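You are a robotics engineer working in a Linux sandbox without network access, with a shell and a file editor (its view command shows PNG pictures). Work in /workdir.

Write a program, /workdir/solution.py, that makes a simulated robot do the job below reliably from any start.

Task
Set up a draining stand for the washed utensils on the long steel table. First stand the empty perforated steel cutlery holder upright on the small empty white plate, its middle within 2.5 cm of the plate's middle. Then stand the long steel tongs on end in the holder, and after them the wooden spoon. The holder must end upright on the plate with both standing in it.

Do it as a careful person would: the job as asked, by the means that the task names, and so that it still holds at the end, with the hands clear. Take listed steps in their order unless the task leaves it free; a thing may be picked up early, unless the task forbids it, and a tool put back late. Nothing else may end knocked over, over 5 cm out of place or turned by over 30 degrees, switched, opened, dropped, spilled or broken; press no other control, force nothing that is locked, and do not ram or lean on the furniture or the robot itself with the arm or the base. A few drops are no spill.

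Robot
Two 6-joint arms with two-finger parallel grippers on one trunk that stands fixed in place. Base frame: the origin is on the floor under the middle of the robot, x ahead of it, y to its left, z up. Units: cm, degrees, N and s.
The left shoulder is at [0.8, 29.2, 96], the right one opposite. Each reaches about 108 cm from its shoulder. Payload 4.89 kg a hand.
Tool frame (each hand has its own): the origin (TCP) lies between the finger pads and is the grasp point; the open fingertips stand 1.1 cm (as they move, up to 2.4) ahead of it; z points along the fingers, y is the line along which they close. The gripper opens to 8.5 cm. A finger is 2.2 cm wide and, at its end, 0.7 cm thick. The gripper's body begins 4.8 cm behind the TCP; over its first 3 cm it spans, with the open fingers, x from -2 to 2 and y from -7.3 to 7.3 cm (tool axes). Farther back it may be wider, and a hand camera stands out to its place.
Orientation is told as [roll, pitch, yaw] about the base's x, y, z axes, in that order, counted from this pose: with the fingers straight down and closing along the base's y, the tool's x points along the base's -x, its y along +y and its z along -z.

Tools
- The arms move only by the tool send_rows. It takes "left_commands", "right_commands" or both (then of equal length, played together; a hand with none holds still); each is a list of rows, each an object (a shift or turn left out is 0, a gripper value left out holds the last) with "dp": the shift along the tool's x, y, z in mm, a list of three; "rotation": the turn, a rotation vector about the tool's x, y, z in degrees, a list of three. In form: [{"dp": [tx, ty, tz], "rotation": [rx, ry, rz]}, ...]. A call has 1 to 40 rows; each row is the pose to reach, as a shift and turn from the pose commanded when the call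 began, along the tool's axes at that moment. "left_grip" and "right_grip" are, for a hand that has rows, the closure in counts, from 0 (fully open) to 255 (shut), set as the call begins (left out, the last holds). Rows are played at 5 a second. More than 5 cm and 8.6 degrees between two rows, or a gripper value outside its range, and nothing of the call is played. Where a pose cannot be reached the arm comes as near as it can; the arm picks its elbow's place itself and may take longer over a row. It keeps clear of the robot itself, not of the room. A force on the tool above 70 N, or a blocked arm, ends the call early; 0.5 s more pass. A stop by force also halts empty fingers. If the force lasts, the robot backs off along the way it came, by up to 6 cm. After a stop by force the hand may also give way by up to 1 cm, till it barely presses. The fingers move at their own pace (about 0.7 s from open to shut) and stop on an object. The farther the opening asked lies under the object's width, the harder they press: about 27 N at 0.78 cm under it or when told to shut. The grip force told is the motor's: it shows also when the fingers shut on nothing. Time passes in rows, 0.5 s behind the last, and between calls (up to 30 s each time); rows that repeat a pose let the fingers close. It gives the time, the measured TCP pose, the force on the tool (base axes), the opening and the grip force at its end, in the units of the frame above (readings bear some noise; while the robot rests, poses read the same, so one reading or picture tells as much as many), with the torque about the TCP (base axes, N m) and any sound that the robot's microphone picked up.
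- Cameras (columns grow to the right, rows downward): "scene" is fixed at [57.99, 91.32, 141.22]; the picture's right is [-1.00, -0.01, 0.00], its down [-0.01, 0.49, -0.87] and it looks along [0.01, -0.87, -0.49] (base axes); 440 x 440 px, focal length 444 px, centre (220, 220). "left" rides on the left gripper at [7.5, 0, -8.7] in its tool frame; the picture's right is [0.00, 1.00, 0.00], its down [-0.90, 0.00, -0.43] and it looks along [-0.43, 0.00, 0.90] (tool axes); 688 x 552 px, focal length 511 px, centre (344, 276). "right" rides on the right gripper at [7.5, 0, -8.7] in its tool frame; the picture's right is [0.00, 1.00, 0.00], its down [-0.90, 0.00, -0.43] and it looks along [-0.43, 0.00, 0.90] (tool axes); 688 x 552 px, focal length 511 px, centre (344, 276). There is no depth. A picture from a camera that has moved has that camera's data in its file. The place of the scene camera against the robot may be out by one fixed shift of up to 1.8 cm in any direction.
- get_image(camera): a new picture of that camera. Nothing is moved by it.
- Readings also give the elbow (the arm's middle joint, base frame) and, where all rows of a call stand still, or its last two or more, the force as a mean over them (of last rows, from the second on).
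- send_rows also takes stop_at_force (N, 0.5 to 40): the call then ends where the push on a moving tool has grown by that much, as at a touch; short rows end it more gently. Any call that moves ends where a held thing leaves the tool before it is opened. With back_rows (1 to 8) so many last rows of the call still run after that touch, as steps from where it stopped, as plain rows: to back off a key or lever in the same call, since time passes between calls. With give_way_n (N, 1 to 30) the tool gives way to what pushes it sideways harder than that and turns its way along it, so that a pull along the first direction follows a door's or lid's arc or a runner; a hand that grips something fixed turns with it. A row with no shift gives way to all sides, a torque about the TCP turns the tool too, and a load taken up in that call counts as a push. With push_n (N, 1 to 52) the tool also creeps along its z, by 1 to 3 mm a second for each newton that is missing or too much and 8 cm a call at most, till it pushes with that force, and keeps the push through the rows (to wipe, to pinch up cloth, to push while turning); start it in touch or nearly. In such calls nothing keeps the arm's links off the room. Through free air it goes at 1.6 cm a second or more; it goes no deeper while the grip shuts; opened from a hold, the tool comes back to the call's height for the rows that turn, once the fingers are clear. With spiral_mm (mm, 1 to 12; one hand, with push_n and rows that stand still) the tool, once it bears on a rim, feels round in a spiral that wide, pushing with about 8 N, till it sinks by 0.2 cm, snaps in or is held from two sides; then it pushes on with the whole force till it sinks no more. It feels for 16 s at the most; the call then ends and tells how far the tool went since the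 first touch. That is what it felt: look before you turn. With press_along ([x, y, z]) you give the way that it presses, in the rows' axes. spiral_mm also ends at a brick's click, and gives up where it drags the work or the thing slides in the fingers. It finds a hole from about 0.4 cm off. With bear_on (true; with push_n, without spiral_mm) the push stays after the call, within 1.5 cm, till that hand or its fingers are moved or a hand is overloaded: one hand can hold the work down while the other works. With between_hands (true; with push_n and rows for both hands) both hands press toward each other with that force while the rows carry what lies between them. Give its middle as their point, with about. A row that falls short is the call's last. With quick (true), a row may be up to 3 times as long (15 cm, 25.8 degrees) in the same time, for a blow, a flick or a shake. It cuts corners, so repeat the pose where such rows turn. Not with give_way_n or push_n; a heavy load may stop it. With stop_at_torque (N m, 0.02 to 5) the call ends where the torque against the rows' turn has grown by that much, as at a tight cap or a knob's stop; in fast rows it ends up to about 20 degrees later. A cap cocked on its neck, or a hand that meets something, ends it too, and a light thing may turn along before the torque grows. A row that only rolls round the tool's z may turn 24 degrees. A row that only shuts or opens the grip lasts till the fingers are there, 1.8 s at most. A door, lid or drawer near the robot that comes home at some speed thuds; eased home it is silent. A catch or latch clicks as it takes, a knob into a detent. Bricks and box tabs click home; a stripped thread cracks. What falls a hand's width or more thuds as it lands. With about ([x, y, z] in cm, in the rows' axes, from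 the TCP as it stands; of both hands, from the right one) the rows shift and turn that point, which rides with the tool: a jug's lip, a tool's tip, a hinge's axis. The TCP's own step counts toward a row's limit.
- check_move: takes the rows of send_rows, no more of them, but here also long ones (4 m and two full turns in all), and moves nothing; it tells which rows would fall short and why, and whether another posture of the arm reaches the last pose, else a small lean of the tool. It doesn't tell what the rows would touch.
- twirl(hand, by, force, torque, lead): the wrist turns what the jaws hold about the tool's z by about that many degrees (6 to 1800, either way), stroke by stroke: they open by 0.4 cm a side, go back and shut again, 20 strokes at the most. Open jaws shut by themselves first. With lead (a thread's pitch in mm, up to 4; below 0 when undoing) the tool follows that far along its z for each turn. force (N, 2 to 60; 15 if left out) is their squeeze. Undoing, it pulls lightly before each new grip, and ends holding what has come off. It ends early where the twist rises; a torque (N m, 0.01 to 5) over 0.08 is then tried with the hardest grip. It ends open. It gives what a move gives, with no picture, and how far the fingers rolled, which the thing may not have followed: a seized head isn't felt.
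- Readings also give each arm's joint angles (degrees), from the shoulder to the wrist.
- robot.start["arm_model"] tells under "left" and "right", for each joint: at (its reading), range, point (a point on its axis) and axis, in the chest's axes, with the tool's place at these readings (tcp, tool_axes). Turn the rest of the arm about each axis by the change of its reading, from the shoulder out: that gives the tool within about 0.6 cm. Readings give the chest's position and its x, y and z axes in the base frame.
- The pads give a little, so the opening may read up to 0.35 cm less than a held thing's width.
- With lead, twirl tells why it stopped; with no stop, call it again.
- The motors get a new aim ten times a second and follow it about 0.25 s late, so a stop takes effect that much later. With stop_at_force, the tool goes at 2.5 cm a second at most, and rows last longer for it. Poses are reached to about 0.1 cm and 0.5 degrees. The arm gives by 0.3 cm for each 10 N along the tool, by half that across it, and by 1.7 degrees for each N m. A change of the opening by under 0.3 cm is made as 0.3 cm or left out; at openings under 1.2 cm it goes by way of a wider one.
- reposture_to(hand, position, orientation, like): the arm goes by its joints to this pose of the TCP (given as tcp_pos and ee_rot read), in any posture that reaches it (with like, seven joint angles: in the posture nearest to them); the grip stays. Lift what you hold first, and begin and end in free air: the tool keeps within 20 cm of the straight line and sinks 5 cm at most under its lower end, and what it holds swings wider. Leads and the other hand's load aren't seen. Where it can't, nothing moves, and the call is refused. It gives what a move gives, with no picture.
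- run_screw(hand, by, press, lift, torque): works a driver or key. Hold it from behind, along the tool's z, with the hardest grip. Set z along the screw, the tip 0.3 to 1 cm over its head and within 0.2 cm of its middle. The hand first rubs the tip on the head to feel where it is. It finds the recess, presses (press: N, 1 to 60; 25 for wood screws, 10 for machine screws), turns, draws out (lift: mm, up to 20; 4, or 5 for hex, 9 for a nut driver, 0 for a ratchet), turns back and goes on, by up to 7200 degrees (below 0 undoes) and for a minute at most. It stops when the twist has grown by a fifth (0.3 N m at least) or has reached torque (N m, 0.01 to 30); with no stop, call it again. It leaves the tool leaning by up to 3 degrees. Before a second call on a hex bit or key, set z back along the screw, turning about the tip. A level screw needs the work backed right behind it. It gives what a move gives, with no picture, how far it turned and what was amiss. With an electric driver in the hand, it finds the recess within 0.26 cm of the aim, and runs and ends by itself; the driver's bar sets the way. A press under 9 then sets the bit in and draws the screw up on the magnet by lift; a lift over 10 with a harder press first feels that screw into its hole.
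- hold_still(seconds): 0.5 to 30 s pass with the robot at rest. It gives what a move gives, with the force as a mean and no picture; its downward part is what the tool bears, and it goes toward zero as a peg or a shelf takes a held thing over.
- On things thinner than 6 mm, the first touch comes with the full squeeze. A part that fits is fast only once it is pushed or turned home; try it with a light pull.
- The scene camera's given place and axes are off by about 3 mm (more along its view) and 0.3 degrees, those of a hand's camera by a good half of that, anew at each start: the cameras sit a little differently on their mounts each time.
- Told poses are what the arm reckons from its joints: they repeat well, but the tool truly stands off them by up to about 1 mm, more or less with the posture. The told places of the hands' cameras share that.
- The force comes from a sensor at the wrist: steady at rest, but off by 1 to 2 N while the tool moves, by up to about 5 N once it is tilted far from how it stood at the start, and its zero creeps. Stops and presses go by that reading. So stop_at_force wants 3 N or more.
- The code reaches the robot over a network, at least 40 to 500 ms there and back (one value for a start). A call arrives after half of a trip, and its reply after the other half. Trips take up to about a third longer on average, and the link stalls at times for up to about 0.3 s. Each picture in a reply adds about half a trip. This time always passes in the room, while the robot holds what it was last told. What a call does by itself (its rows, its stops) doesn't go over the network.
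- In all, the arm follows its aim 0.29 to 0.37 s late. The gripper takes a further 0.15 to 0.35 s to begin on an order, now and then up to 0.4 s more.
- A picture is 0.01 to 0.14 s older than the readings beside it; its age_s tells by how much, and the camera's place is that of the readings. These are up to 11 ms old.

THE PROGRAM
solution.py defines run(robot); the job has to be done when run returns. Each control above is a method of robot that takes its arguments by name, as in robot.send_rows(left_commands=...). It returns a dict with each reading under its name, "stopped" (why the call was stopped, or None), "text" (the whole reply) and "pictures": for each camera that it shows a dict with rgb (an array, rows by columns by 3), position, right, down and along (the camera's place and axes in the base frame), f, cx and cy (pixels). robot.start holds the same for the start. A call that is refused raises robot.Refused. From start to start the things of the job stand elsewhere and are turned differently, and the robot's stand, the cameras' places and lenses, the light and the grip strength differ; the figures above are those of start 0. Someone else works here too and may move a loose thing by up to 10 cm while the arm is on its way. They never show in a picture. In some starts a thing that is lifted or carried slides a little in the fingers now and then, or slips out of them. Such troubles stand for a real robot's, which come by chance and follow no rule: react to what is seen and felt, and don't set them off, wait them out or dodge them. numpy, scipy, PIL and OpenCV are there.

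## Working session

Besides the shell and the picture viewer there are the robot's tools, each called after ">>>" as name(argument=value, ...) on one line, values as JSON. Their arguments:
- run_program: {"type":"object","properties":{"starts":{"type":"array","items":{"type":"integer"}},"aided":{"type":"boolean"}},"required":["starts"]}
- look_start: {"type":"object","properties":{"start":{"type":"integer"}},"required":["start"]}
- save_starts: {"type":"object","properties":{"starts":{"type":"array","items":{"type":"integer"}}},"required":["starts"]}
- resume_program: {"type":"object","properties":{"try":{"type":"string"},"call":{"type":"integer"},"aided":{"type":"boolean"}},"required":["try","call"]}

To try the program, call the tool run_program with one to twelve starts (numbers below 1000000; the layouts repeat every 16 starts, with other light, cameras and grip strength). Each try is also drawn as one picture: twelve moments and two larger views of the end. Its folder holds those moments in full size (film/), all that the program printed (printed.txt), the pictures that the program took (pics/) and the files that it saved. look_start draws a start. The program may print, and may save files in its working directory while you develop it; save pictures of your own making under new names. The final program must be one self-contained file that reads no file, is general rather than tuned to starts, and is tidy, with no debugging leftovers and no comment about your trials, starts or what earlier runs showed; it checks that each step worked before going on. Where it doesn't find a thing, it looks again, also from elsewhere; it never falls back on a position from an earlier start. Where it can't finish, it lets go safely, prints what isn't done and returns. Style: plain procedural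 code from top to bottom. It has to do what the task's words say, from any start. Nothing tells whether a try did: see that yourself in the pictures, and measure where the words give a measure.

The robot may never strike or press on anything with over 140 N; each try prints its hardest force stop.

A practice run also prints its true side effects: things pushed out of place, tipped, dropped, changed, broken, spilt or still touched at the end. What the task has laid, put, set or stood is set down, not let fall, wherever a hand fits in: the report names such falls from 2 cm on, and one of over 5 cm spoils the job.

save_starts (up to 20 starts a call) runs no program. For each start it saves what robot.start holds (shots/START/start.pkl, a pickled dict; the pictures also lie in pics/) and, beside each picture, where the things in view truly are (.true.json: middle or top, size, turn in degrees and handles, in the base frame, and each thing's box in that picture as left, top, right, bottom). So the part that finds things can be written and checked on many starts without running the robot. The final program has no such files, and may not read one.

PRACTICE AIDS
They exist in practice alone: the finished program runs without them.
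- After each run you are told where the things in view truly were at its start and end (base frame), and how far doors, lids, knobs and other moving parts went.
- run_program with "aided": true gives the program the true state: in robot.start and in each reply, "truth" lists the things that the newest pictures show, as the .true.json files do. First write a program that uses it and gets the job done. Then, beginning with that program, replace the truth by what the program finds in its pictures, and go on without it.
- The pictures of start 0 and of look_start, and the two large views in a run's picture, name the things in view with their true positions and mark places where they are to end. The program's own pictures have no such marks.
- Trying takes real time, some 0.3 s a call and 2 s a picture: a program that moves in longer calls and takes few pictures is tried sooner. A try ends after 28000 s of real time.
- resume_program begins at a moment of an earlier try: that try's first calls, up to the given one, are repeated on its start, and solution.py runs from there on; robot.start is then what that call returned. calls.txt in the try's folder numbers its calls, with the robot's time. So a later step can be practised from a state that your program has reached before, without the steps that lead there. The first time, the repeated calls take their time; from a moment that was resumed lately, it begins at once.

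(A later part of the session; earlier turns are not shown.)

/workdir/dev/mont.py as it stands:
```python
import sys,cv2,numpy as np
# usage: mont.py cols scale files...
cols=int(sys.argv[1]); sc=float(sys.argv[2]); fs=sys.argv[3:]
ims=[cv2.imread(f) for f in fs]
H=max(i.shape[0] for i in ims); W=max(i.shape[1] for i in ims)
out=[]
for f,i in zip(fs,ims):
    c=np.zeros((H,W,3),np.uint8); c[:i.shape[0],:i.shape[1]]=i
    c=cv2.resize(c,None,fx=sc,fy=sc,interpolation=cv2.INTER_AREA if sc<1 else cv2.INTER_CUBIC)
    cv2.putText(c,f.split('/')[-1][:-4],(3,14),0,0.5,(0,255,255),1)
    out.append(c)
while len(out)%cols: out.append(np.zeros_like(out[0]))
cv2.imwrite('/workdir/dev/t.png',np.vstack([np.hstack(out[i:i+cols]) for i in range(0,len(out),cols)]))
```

View /workdir/dev/t.png

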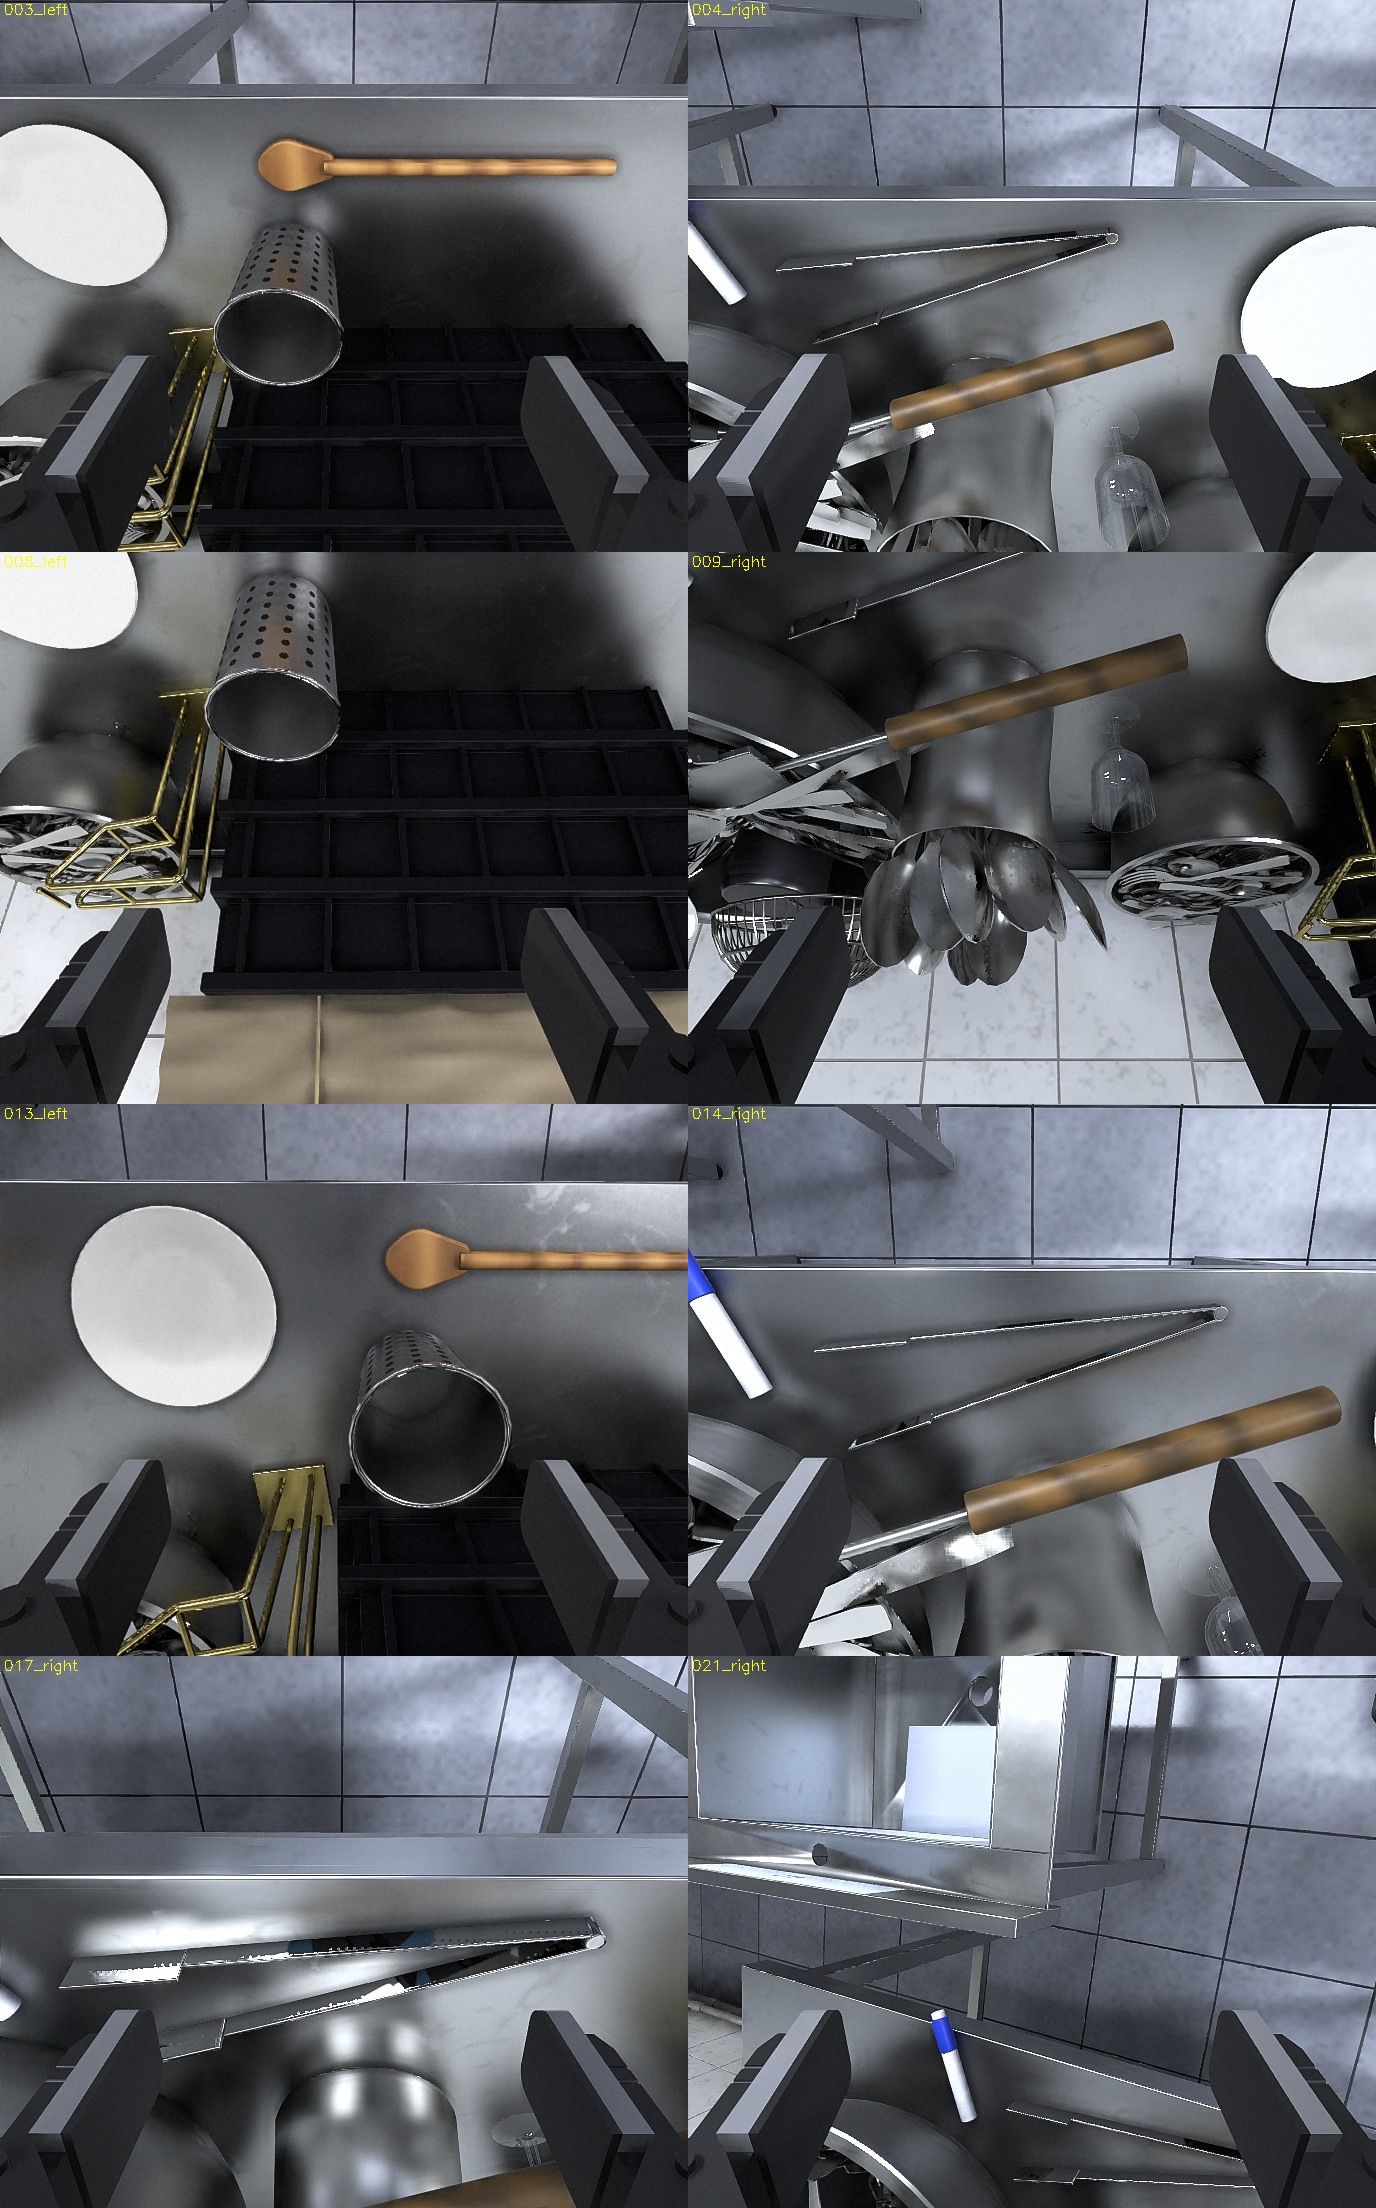

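```bash
cd /workdir; cat > dev/u.py <<'E'
import json,cv2,numpy as np
def load(f):
    if f.endswith('.png'): f=f[:-4]
    d=json.load(open(f+'.json'))
    for k in ('position','right','down','along'): d[k]=np.array(d[k])
    d['rgb']=cv2.imread(f+'.png')[...,::-1].copy()
    return d
def ray(p,u,v):
    d=p['along']+p['right']*(u-p['cx'])/p['f']+p['down']*(v-p['cy'])/p['f']; return d/np.linalg.norm(d)
def atz(p,u,v,z):
    d=ray(p,u,v); return p['position']+d*(z-p['position'][2])/d[2]
def proj(p,X):
    d=np.asarray(X,float)-p['position']; w=d@p['along']
    return np.stack([p['cx']+p['f']*(d@p['right'])/w,p['cy']+p['f']*(d@p['down'])/w],-1)
def tri(obs):
    A=np.zeros((3,3));b=np.zeros(3)
    for p,u,v in obs:
        d=ray(p,u,v);M=np.eye(3)-np.outer(d,d);A+=M;b+=M@p['position']
    X=np.linalg.solve(A,b)
    return X.round(2),[np.linalg.norm(proj(p,X)-[u,v]).round(1) for p,u,v in obs]
E
cat > dev/m1.py <<'E'
from u import *
P='/workdir/runs/002_start0/pics/'
a3,a4,a8,a9,a13,a14,a17,a21=[load(P+n) for n in '003_left 004_right 008_left 009_right 013_left 014_right 017_right 021_right'.split()]
print('hinge',tri([(a4,424,239),(a14,533,209),(a17,595,286)]))
print('tipA',tri([(a4,89,270),(a14,127,247),(a17,60,331)]))
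print('stepA',tri([(a4,165,263),(a14,218,238),(a17,180,324)]))
print('tipB',tri([(a4,127,343),(a14,162,344),(a9,101,87)]))
print('stepB',tri([(a4,190,323),(a14,243,317),(a17,221,390)]))
print('handle end',tri([(a4,480,334),(a14,644,303),(a9,495,99)]))
print('handle root',tri([(a4,205,416),(a14,281,410),(a9,200,183)]))
print('table edge',atz(a14,344,165,85),atz(a13,344,78,85),atz(a3,344,97,85))
print('crate foot',atz(a3,640,326,85),atz(a8,650,138,85),atz(a13,342,380,85))
print('crate top',tri([(a3,203,510),(a8,219,252)]))
s=load(P+'000_scene'); s1=load('/workdir/shots/1/pics/000_scene');s1['position']-=[5,0,0]
s5=load('/workdir/shots/5/pics/000_scene');s5['position']+=[5,5,0]
print('crate top corner',tri([(a8,203,438),(s1,273,91)]))
print('parcel top corner',tri([(s5,224,80),(s1,283,48)]))
print('gold top',tri([(a8,200,346),(s1,278,134),(s5,225,160)]),tri([(a8,80,355),(s1,312,145)]))
print('gold base',atz(a13,253,368,85.3),atz(a13,325,361,85.3))
print('glass',atz(a4,425,427,85),tri([(a4,447,520),(a9,438,268)]))
print('pot',atz(a4,300,358,85),atz(a9,300,98,85), tri([(a4,285,516),(a9,285,275)]))
print('spoon tip',tri([(a9,419,395),(s5,313,162)]))
print('marker',atz(a14,75,290,86),atz(a21,250,357,86))
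print('sink corner',tri([(a21,328,264),(s1,163,401)]))
print('spoon',atz(a3,258,165,85.8),atz(a3,325,167,86.6),atz(a3,617,167,86),atz(a3,470,159,86),atz(a3,470,176,86),atz(a3,292,139,86),atz(a3,292,192,86))
print('rim',[atz(a13,u,v,98.5).round(2) for u,v in [(350,330),(511,325),(432,259),(428,403)]])
print('foot',[atz(a13,u,v,85).round(2) for u,v in [(410,227)]],atz(a3,292,222,85))
E
cd dev; python3 m1.py; python3 -c "
import cv2,numpy as np
P='/workdir/runs/002_start0/pics/'
a=cv2.resize(cv2.imread(P+'017_right.png')[230:420,30:630],None,fx=2.5,fy=2.5,interpolation=cv2.INTER_CUBIC)
b=cv2.resize(cv2.imread(P+'014_right.png')[180:370,30:630],None,fx=2.5,fy=2.5,interpolation=cv2.INTER_CUBIC)
c=cv2.resize(cv2.imread(P+'013_left.png')[110:410,300:675],None,fx=2,fy=2,interpolation=cv2.INTER_CUBIC)
d=cv2.resize(cv2.imread(P+'003_left.png')[110:410,100:475],None,fx=2,fy=2,interpolation=cv2.INTER_CUBIC)
cv2.imwrite('t.png',np.vstack([a,b,np.hstack([c,d])]))"
```

```text
hinge (array([ 67.68, -27.57,  86.79]), [np.float64(0.2), np.float64(0.5), np.float64(0.4)])
tipA (array([ 70.53, -58.66,  87.53]), [np.float64(0.6), np.float64(0.3), np.float64(0.5)])
stepA (array([ 69.79, -51.47,  87.66]), [np.float64(0.7), np.float64(1.4), np.float64(1.9)])
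tipB (array([ 78.75, -56.85,  87.15]), [np.float64(0.5), np.float64(0.2), np.float64(0.3)])
stepB (array([ 76.24, -50.03,  87.49]), [np.float64(0.2), np.float64(0.1), np.float64(0.4)])
handle end (array([ 71.71, -24.32,  96.85]), [np.float64(1.1), np.float64(4.8), np.float64(2.5)])
handle root (array([ 77.54, -45.78,  99.39]), [np.float64(0.6), np.float64(3.0), np.float64(2.3)])
table edge [ 64.50928943 -42.01313746  85.        ] [64.74545339  9.97099812 85.        ] [64.64178825 22.00958078 85.        ]
crate foot [92.03214843 57.91960007 85.        ] [92.43770409 57.44941459 85.        ] [94.18980878  9.81149731 85.        ]
crate top (array([-61.44,  54.43, 197.27]), [np.float64(2.7), np.float64(2.5)])
crate top corner (array([ 91.58,  10.57, 119.53]), [np.float64(9.7), np.float64(3.1)])
parcel top corner (array([ 93.  ,   8.48, 130.15]), [np.float64(0.8), np.float64(0.8)])
gold top (array([ 93.14,   8.61, 109.82]), [np.float64(3.3), np.float64(1.6), np.float64(1.8)]) (array([ 95.8 ,  -3.69, 109.74]), [np.float64(2.3), np.float64(1.0)])
gold base [92.60189331  0.6518589  85.3       ] [91.75845657  8.07294874 85.3       ]
glass [ 91.60272523 -25.6084269   85.        ] (array([ 86.5 , -26.48, 101.59]), [np.float64(0.6), np.float64(0.6)])
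pot [ 82.06327537 -39.67428791  85.        ] [ 81.866918   -39.18287842  85.        ] (array([ 82.06, -39.39, 104.84]), [np.float64(2.4), np.float64(2.2)])
spoon tip (array([ 86.57, -29.04, 113.53]), [np.float64(4.7), np.float64(1.9)])
marker [ 74.48759136 -63.96757925  86.        ] [ 62.61583558 -69.5323024   86.        ]
sink corner (array([ 48.53, -57.27,  93.59]), [np.float64(2.9), np.float64(2.2)])
spoon [70.83932335 13.69993758 85.8       ] [70.71135836 20.19306954 86.6       ] [71.01546172 48.26074584 86.        ] [70.18015989 34.00983566 86.        ] [71.92477501 34.25447235 86.        ] [68.18758052 17.15956318 86.        ] [73.60631431 16.82929932 86.        ]
rim [array([81.61, 10.46, 98.5 ]), array([81.18, 21.86, 98.5 ]), array([76.26, 15.96, 98.5 ]), array([87.71, 16.37, 98.5 ])]
foot [array([77.68, 16.14, 85.  ])] [77.56222427 16.50386699 85.        ]
```

View /workdir/dev/t.png

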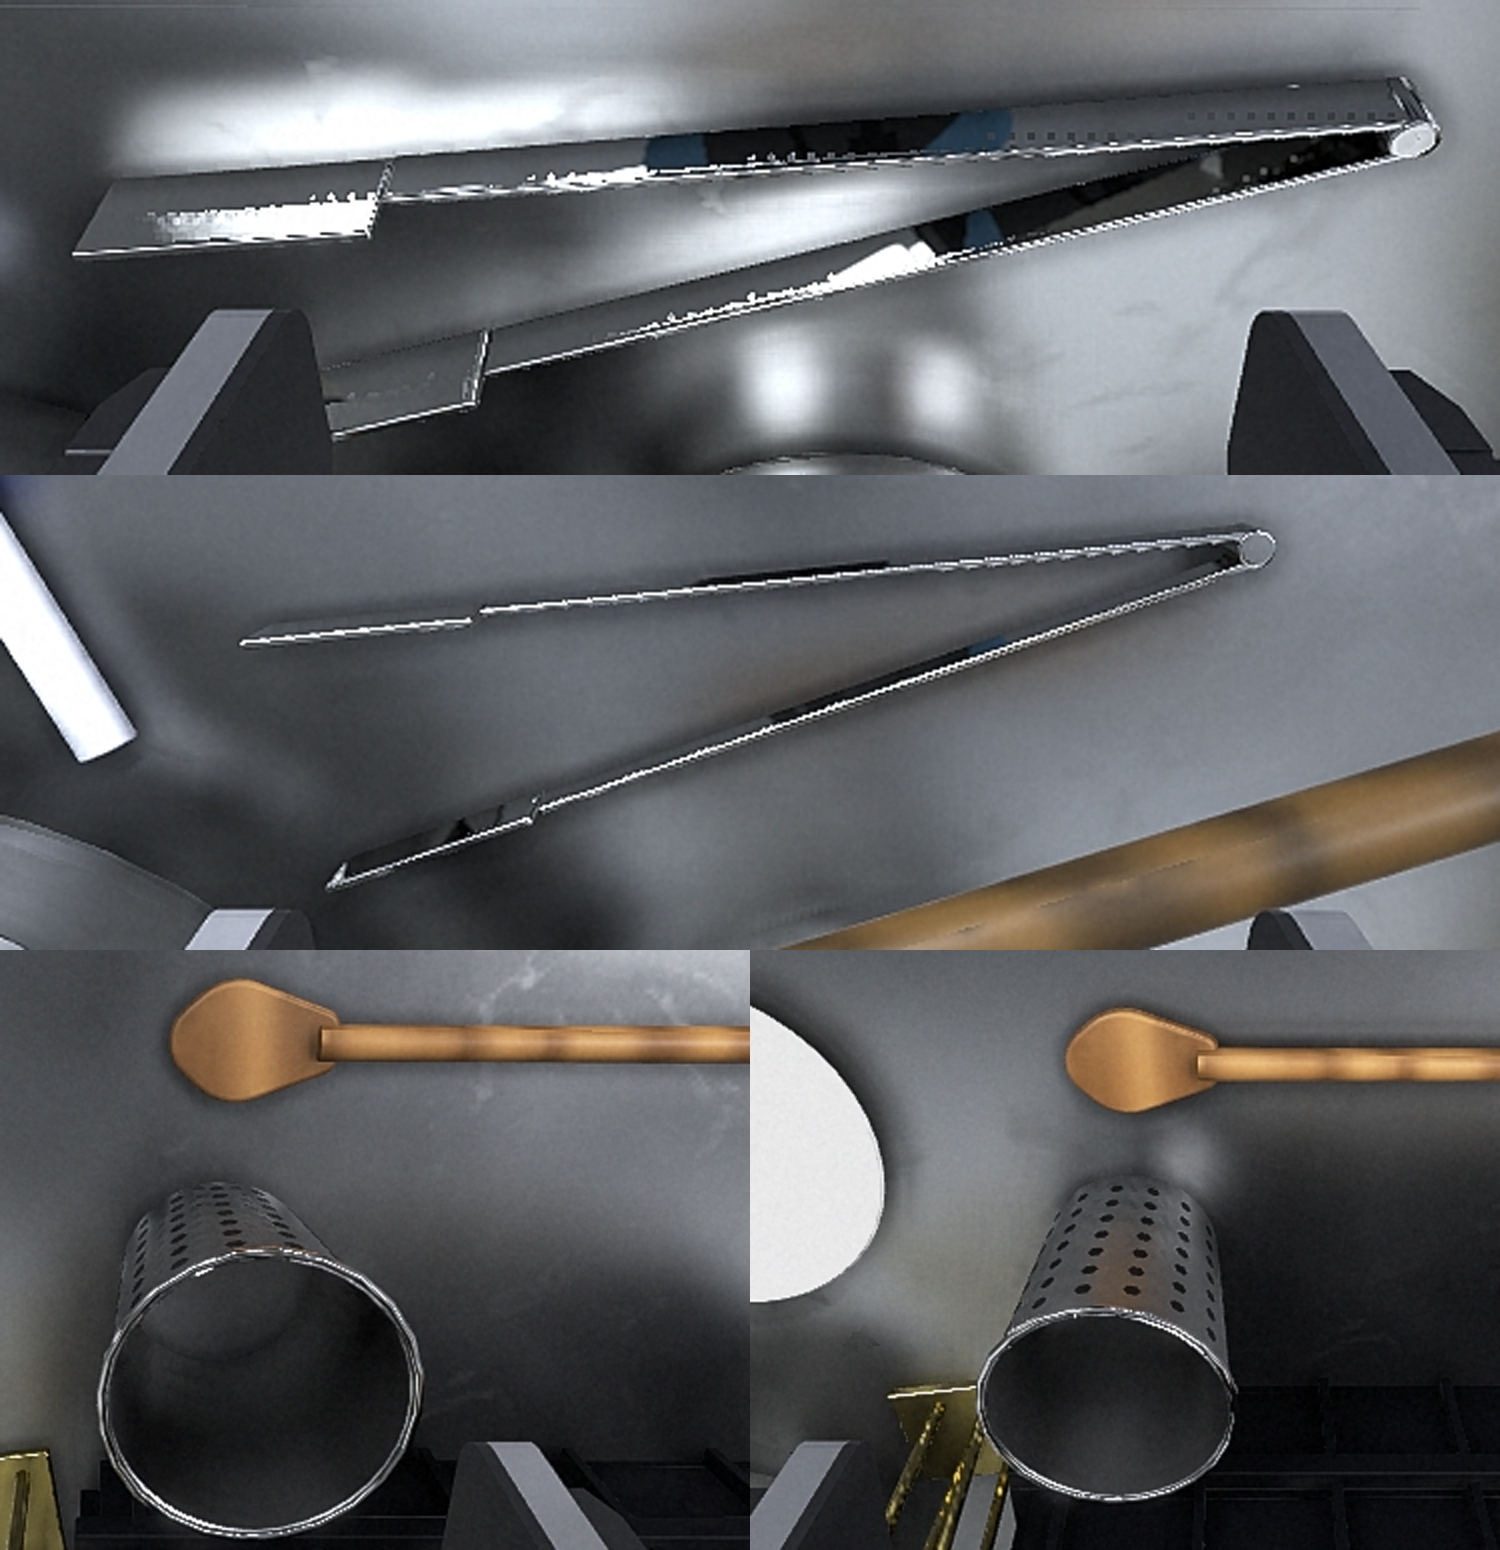

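```bash
cd /workdir; cat > solution.py <<'E'
import numpy as np, pickle, time
from scipy.spatial.transform import Rotation as Rot
R0=np.diag([-1.,1.,-1.])
def rpy(r,p,y): return Rot.from_euler('xyz',[r,p,y],degrees=True).as_matrix()@R0
def run(robot):
    S=dict(robot.start)
    def go(grip={},**t):
        n=1
        cur={h:(np.array(S[h+'_tcp_pos']),rpy(*S[h+'_ee_rot'])) for h in ('left','right')}
        for h,(p,R) in t.items():
            p0,Ra=cur[h]
            n=max(n,int(np.ceil(np.linalg.norm(np.array(p)-p0)/4)),int(np.ceil(np.degrees(Rot.from_matrix(Ra.T@R).magnitude())/8)))
        kw={h+'_grip':g for h,g in grip.items()}
        for h,(p,R) in t.items():
            p0,Ra=cur[h]
            d=Ra.T@(np.array(p)-p0)*10; rv=Rot.from_matrix(Ra.T@R).as_rotvec(degrees=True)
            kw[h+'_commands']=[{'dp':list(d*k/n),'rotation':list(rv*k/n)} for k in list(range(1,n+1))+[n]*3]
        r=robot.send_rows(**kw); S.update(r)
        print({k:v for k,v in r.items() if k.split('_')[0] in t and 'elbow' not in k},r['stopped'])
        return r
    def shot(c):
        r=robot.get_image(camera=c)
    go(right=([62,-55,130],rpy(0,-15,0)))
    shot('right')
    go(right=([76,-55,132],rpy(0,15,0)))
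    shot('right')
    go(right=([60,-62,112],rpy(0,-35,0)))
    shot('right')
    go(right=([50,-25,122],rpy(0,0,0)),left=([50,12,118],rpy(0,-60,-90)),grip={'right':180})
    shot('left')
    go(right=([50,-25,122],rpy(0,0,90)),grip={'right':180})
    shot('left')
    for g in (0,40,80,120,160,200,220,230,240,255):
        go(right=([50,-25,122],rpy(0,0,90)),grip={'right':g})
    shot('right');shot('left')
E
```

```text
(no output)
```

>>> run_program(starts=[0])

```text
start 0: the program ran to its end; ended at 37 s after 22 calls; force stops 0; side effects: none; picture: runs/003_start0/film.png
truly, at the start (base frame, cm): cutlery holder middle [82.0, 16.2, 91.8], turned 72.0 degrees; side plate middle [75.6, -5.1, 85.9], turned 14.0 degrees; long tongs middle [69.4, -42.7, 86.3], turned -77.0 degrees; wooden spoon middle [71.0, 30.8, 85.8], turned -90.0 degrees
truly, at the end (base frame, cm): cutlery holder middle [82.0, 16.2, 91.8], turned 72.0 degrees; side plate middle [75.6, -5.1, 85.9], turned 14.0 degrees; long tongs middle [69.4, -42.7, 86.3], turned -77.0 degrees; wooden spoon middle [71.0, 30.8, 85.8], turned -90.0 degrees; griddle turner middle [77.2, -44.5, 99.4], turned -75.0 degrees; serving spoon middle [83.3, -40.7, 100.0], turned 119.0 degrees; serving spoon middle [85.0, -37.3, 99.3], turned 136.0 degrees; serving spoon middle [88.7, -34.9, 100.4], turned 99.0 degrees; serving spoon middle [85.8, -43.4, 99.7], turned 92.0 degrees
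t': [-0.4, 0.0, 89.6], 'right_contact_force': [0.5, 0.8, -0.1], 'right_mean force': [0.44, 0.65, -0.11], 'right_torque': [-0.1, 0.07, 0.0], 'right_gripper_width': 5.84, 'right_finger_force': 0.0, 'right_joint angles': [4.6, -4.5, 0.0, 83.1, 79.0, 90.0, -85.0]} None
{'right_tcp_pos': [50.0, -25.1, 121.96], 'right_ee_rot': [0.1, 0.0, 90.1], 'right_contact_force': [0.2, 0.3, 0.2], 'right_mean force': [0.14, 0.58, 0.12], 'right_torque': [-0.04, 0.02, 0.0], 'right_gripper_width': 4.52, 'right_finger_force': 0.1, 'right_joint angles': [4.5, -4.3, 0.0, 82.7, 78.4, 90.0, -85.7]} None
{'right_tcp_pos': [50.02, -24.98, 121.98], 'right_ee_rot': [0.1, 0.0, 90.1], 'right_contact_force': [0.1, 0.4, 0.2], 'right_mean force': [0.17, 0.31, 0.19], 'right_torque': [-0.05, 0.01, 0.01], 'right_gripper_width': 3.12, 'right_finger_force': 0.1, 'right_joint angles': [4.6, -4.2, 0.0, 82.7, 78.4, 90.0, -85.5]} None
{'right_tcp_pos': [50.0, -25.0, 122.08], 'right_ee_rot': [0.1, 0.0, 90.1], 'right_contact_force': [0.2, 0.2, 0.0], 'right_mean force': [0.14, 0.24, -0.13], 'right_torque': [-0.02, 0.02, 0.02], 'right_gripper_width': 1.85, 'right_finger_force': 0.1, 'right_joint angles': [4.6, -4.2, 0.0, 82.5, 78.2, 90.0, -85.5]} None
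{'right_tcp_pos': [49.9, -24.99, 121.99], 'right_ee_rot': [0.1, 0.0, 90.1], 'right_contact_force': [0.8, 0.5, 0.0], 'right_mean force': [0.63, 0.28, -0.03], 'right_torque': [-0.07, 0.1, 0.01], 'right_gripper_width': 1.12, 'right_finger_force': 0.1, 'right_joint angles': [4.6, -4.3, 0.0, 82.8, 78.3, 90.0, -85.5]} None
{'right_tcp_pos': [50.04, -25.0, 122.0], 'right_ee_rot': [-0.1, 0.0, 89.6], 'right_contact_force': [0.1, 0.5, 0.5], 'right_mean force': [0.17, 0.27, 0.38], 'right_torque': [-0.07, 0.0, 0.01], 'right_gripper_width': 0.75, 'right_finger_force': 0.1, 'right_joint angles': [4.6, -4.3, 0.0, 82.8, 78.6, 90.0, -85.0]} None
{'right_tcp_pos': [50.04, -25.0, 122.0], 'right_ee_rot': [-0.1, 0.0, 90.0], 'right_contact_force': [-0.1, 0.4, 0.1], 'right_mean force': [-0.12, 0.61, 0.24], 'right_torque': [-0.05, -0.03, 0.01], 'right_gripper_width': 0.56, 'right_finger_force': 0.0, 'right_joint angles': [4.6, -4.3, 0.0, 82.8, 78.6, 90.0, -85.4]} None
{'right_tcp_pos': [49.96, -24.99, 121.99], 'right_ee_rot': [-0.1, 0.0, 90.0], 'right_contact_force': [0.4, 0.0, 0.0], 'right_mean force': [0.3, 0.15, -0.04], 'right_torque': [0.0, 0.05, 0.01], 'right_gripper_width': 0.0, 'right_finger_force': 21.5, 'right_joint angles': [4.6, -4.4, 0.0, 82.9, 78.6, 90.0, -85.4]} None
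```

```bash
cd /workdir; ls runs/003_start0/pics | grep png; P=runs/003_start0/pics; python3 dev/mont.py 2 0.9 $P/002_right.png $P/004_right.png $P/006_right.png $P/008_left.png $P/010_left.png $P/021_right.png; grep -o "'right_gripper_width': [0-9.]*" runs/003_start0/printed.txt | tr '\n' ' '
```

```text
000_left.png
000_right.png
000_scene.png
002_right.png
005_right.png
007_right.png
010_left.png
012_left.png
026_right.png
027_left.png
'right_gripper_width': 8.52 'right_gripper_width': 8.52 'right_gripper_width': 8.52 'right_gripper_width': 2.52 'right_gripper_width': 2.52 'right_gripper_width': 8.52 'right_gripper_width': 7.24 'right_gripper_width': 5.84 'right_gripper_width': 4.52 'right_gripper_width': 3.12 'right_gripper_width': 1.85 'right_gripper_width': 1.12 'right_gripper_width': 0.75 'right_gripper_width': 0.56 'right_gripper_width': 0.0 [ WARN:0@0.022] global loadsave.cpp:275 findDecoder imread_('runs/003_start0/pics/004_right.png'): can't open/read file: check file path/integrity
[ WARN:0@0.022] global loadsave.cpp:275 findDecoder imread_('runs/003_start0/pics/006_right.png'): can't open/read file: check file path/integrity
[ WARN:0@0.022] global loadsave.cpp:275 findDecoder imread_('runs/003_start0/pics/008_left.png'): can't open/read file: check file path/integrity
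[ WARN:0@0.034] global loadsave.cpp:275 findDecoder imread_('runs/003_start0/pics/021_right.png'): can't open/read file: check file path/integrity
Traceback (most recent call last):
  File "/workdir/dev/mont.py", line 5, in <module>
    H=max(i.shape[0] for i in ims); W=max(i.shape[1] for i in ims)
  File "/workdir/dev/mont.py", line 5, in <genexpr>
    H=max(i.shape[0] for i in ims); W=max(i.shape[1] for i in ims)
          ^^^^^^^
AttributeError: 'NoneType' object has no attribute 'shape'
```

View /workdir/dev/t.png

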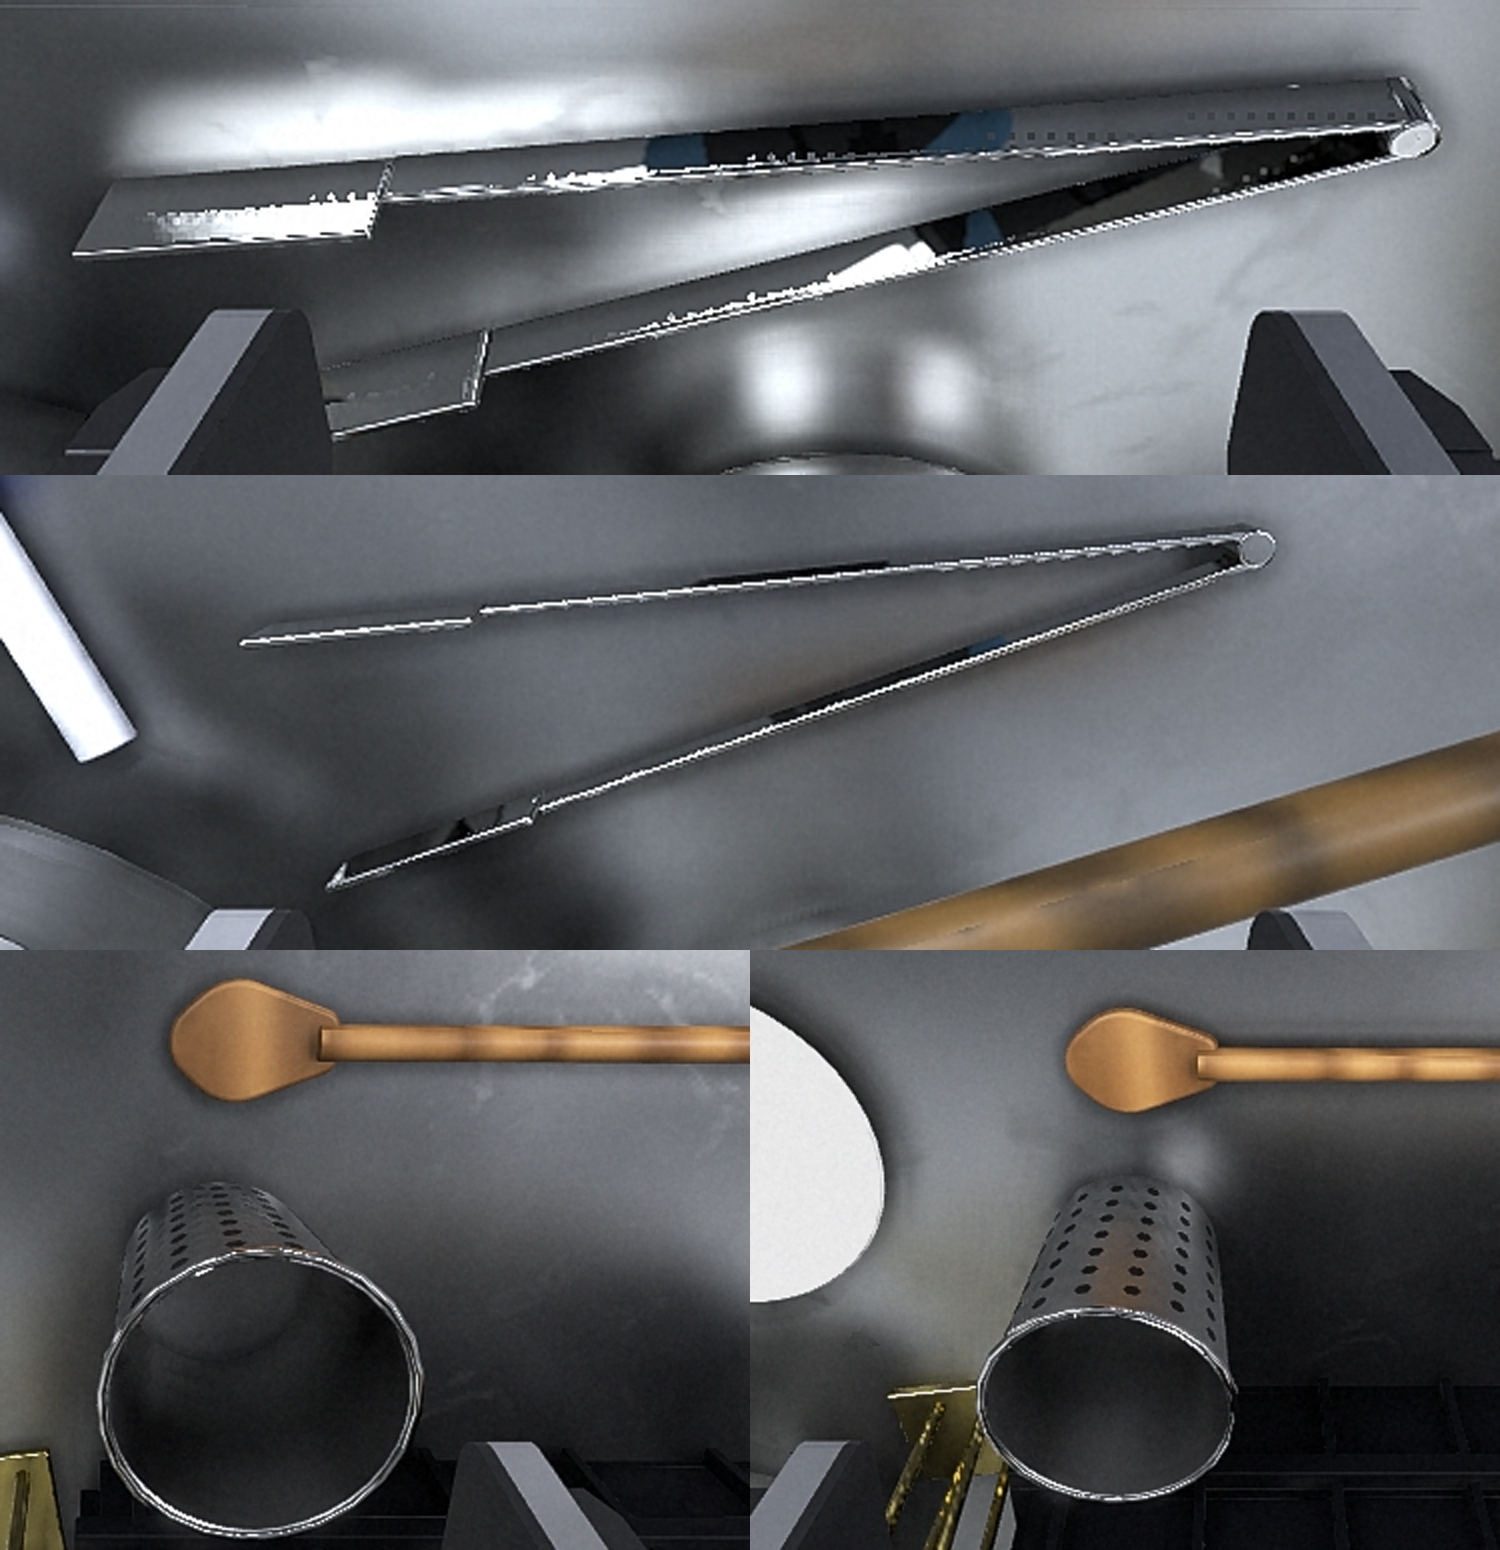

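```bash
cd /workdir; P=runs/003_start0/pics; python3 dev/mont.py 3 0.85 $P/002_right.png $P/005_right.png $P/007_right.png $P/010_left.png $P/012_left.png $P/026_right.png
```

```text
(no output)
```

View /workdir/dev/t.png

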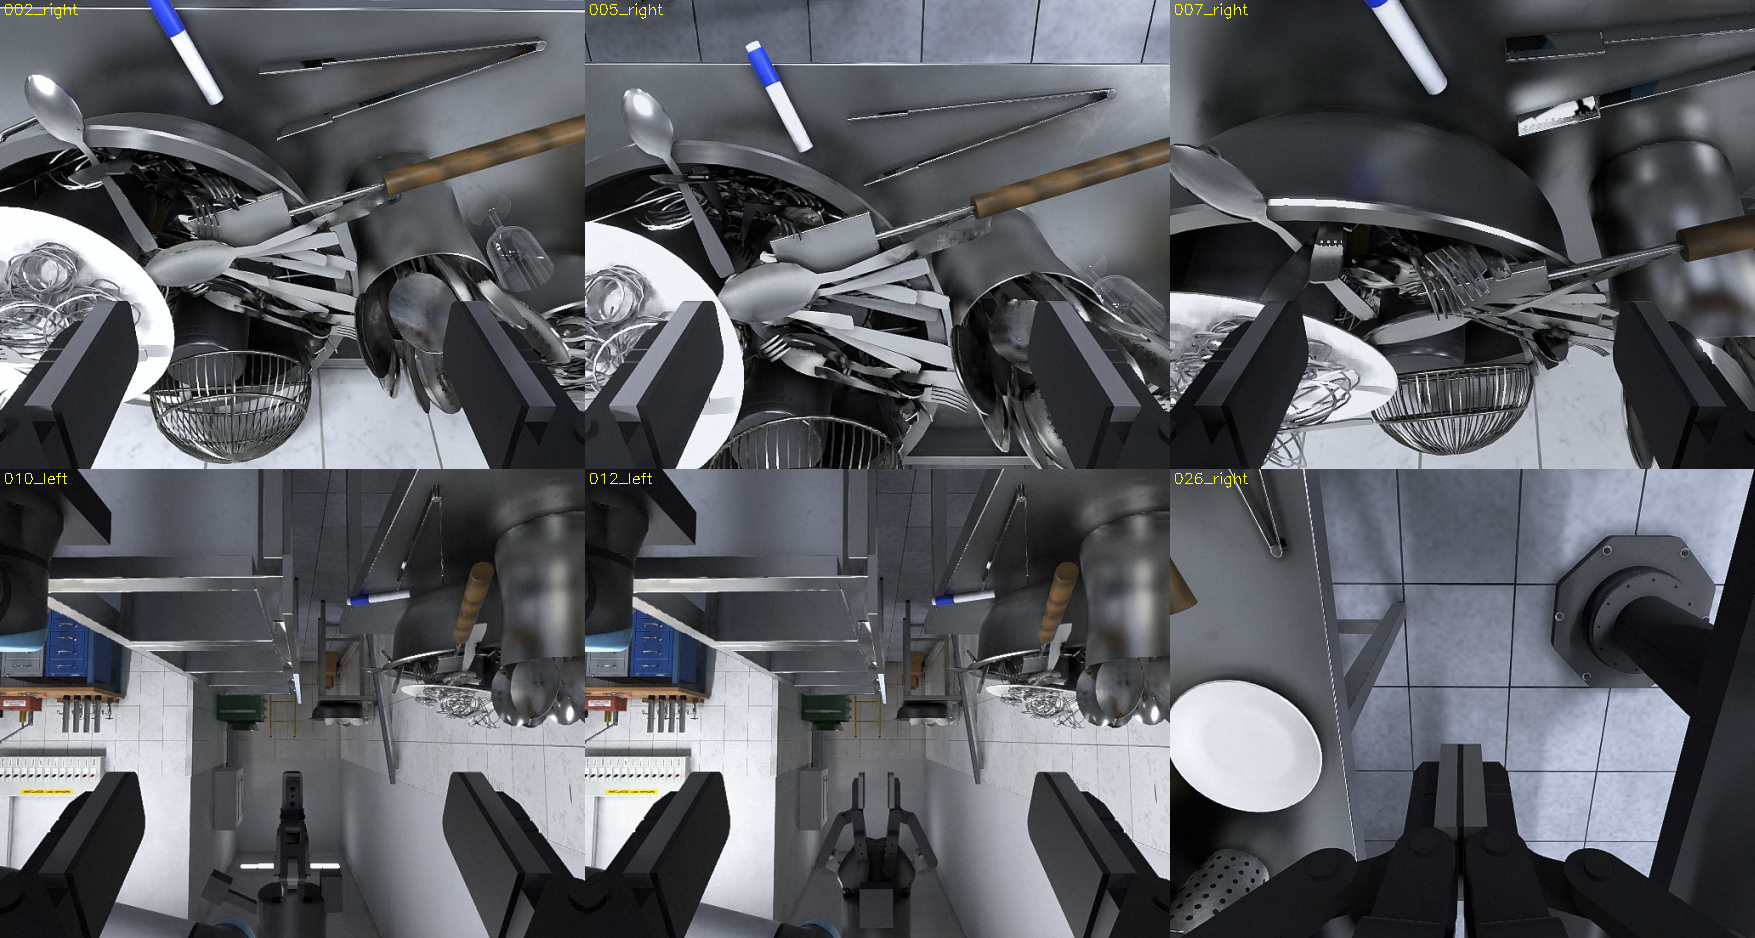

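```bash
cd /workdir/dev; cat > m2.py <<'E'
from u import *
P='/workdir/runs/003_start0/pics/'
a,b,c,d,e=[load(P+n) for n in '002_right 005_right 007_right 010_left 012_left'.split()]
k=1/0.85
print('spoon tip',tri([(a,33*k,75*k),(b,(628-585)*k,89*k)]))
print('rim',[atz(b,(u-585)*k,v*k,z).round(1) for z in (100,) for u,v in [(680,140),(760,155),(830,185),(885,225)]])
print('rim',[atz(a,u*k,v*k,z).round(1) for z in (100,) for u,v in [(130,125),(200,135),(260,165),(300,200)]])
print('knife',tri([(a,399*k,198*k),(b,(990-585)*k,228*k)]))
def aty(p,u,v,y):
    r=ray(p,u,v); return p['position']+r*(y-p['position'][1])/r[1]
for nm,(u,v) in dict(tip=(292,772),cam1=(214,870),cam2=(233,884),cam3=(201,890),cam4=(220,905),box1=(321,870),box2=(342,870),box3=(342,912),body1=(258,905),body2=(325,905)).items():
    print(nm,(aty(d,u*k,(v-469)*k,-25)-[50,-25,122]).round(1))
for nm,(u,v) in dict(tip=(858,772),f=(852,808),k1=(835,815),k2=(815,862),k3=(830,885),k4=(840,900),k5=(937,862)).items():
    print(nm,(aty(e,(u-585)*k,(v-469)*k,-25)-[50,-25,122]).round(1))
for nm,(u,v) in dict(c1=(860,890),c2=(893,890),c3=(893,927)).items():
    print(nm,(aty(e,(u-585)*k,(v-469)*k,-16)-[50,-25,122]).round(1))
E
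python3 m2.py
```

```text
spoon tip (array([ 66.26, -77.19,  99.41]), [np.float64(2.9), np.float64(2.8)])
rim [array([ 70.7, -73.3, 100. ]), array([ 72.1, -66. , 100. ]), array([ 74.9, -59.6, 100. ]), array([ 79.1, -54.3, 100. ])]
rim [array([ 70.6, -69.6, 100. ]), array([ 71.5, -63.4, 100. ]), array([ 74.7, -58. , 100. ]), array([ 78.9, -54. , 100. ])]
knife (array([ 80.3 , -43.17,  97.65]), [np.float64(0.3), np.float64(0.3)])
tip [ 0.1  0.  -2.5]
cam1 [-8.4  0.   8.1]
cam2 [-6.3  0.   9.5]
cam3 [-9.7  0.  10.2]
cam4 [-7.7  0.  11.7]
box1 [3.2 0.  8.1]
box2 [5.5 0.  8.1]
box3 [ 5.5  0.  12.5]
body1 [-3.6  0.  11.7]
body2 [ 3.7 -0.  11.7]
tip [-2.   0.  -2.5]
f [-2.7  0.   1.4]
k1 [-4.5  0.   2.2]
k2 [-6.6  0.   7.2]
k3 [-5.   0.   9.6]
k4 [-3.9  0.  11.2]
k5 [6.6 0.  7.2]
c1 [-1.4  9.   7.1]
c2 [1.5 9.  7.1]
c3 [ 1.5  9.  10.3]
```

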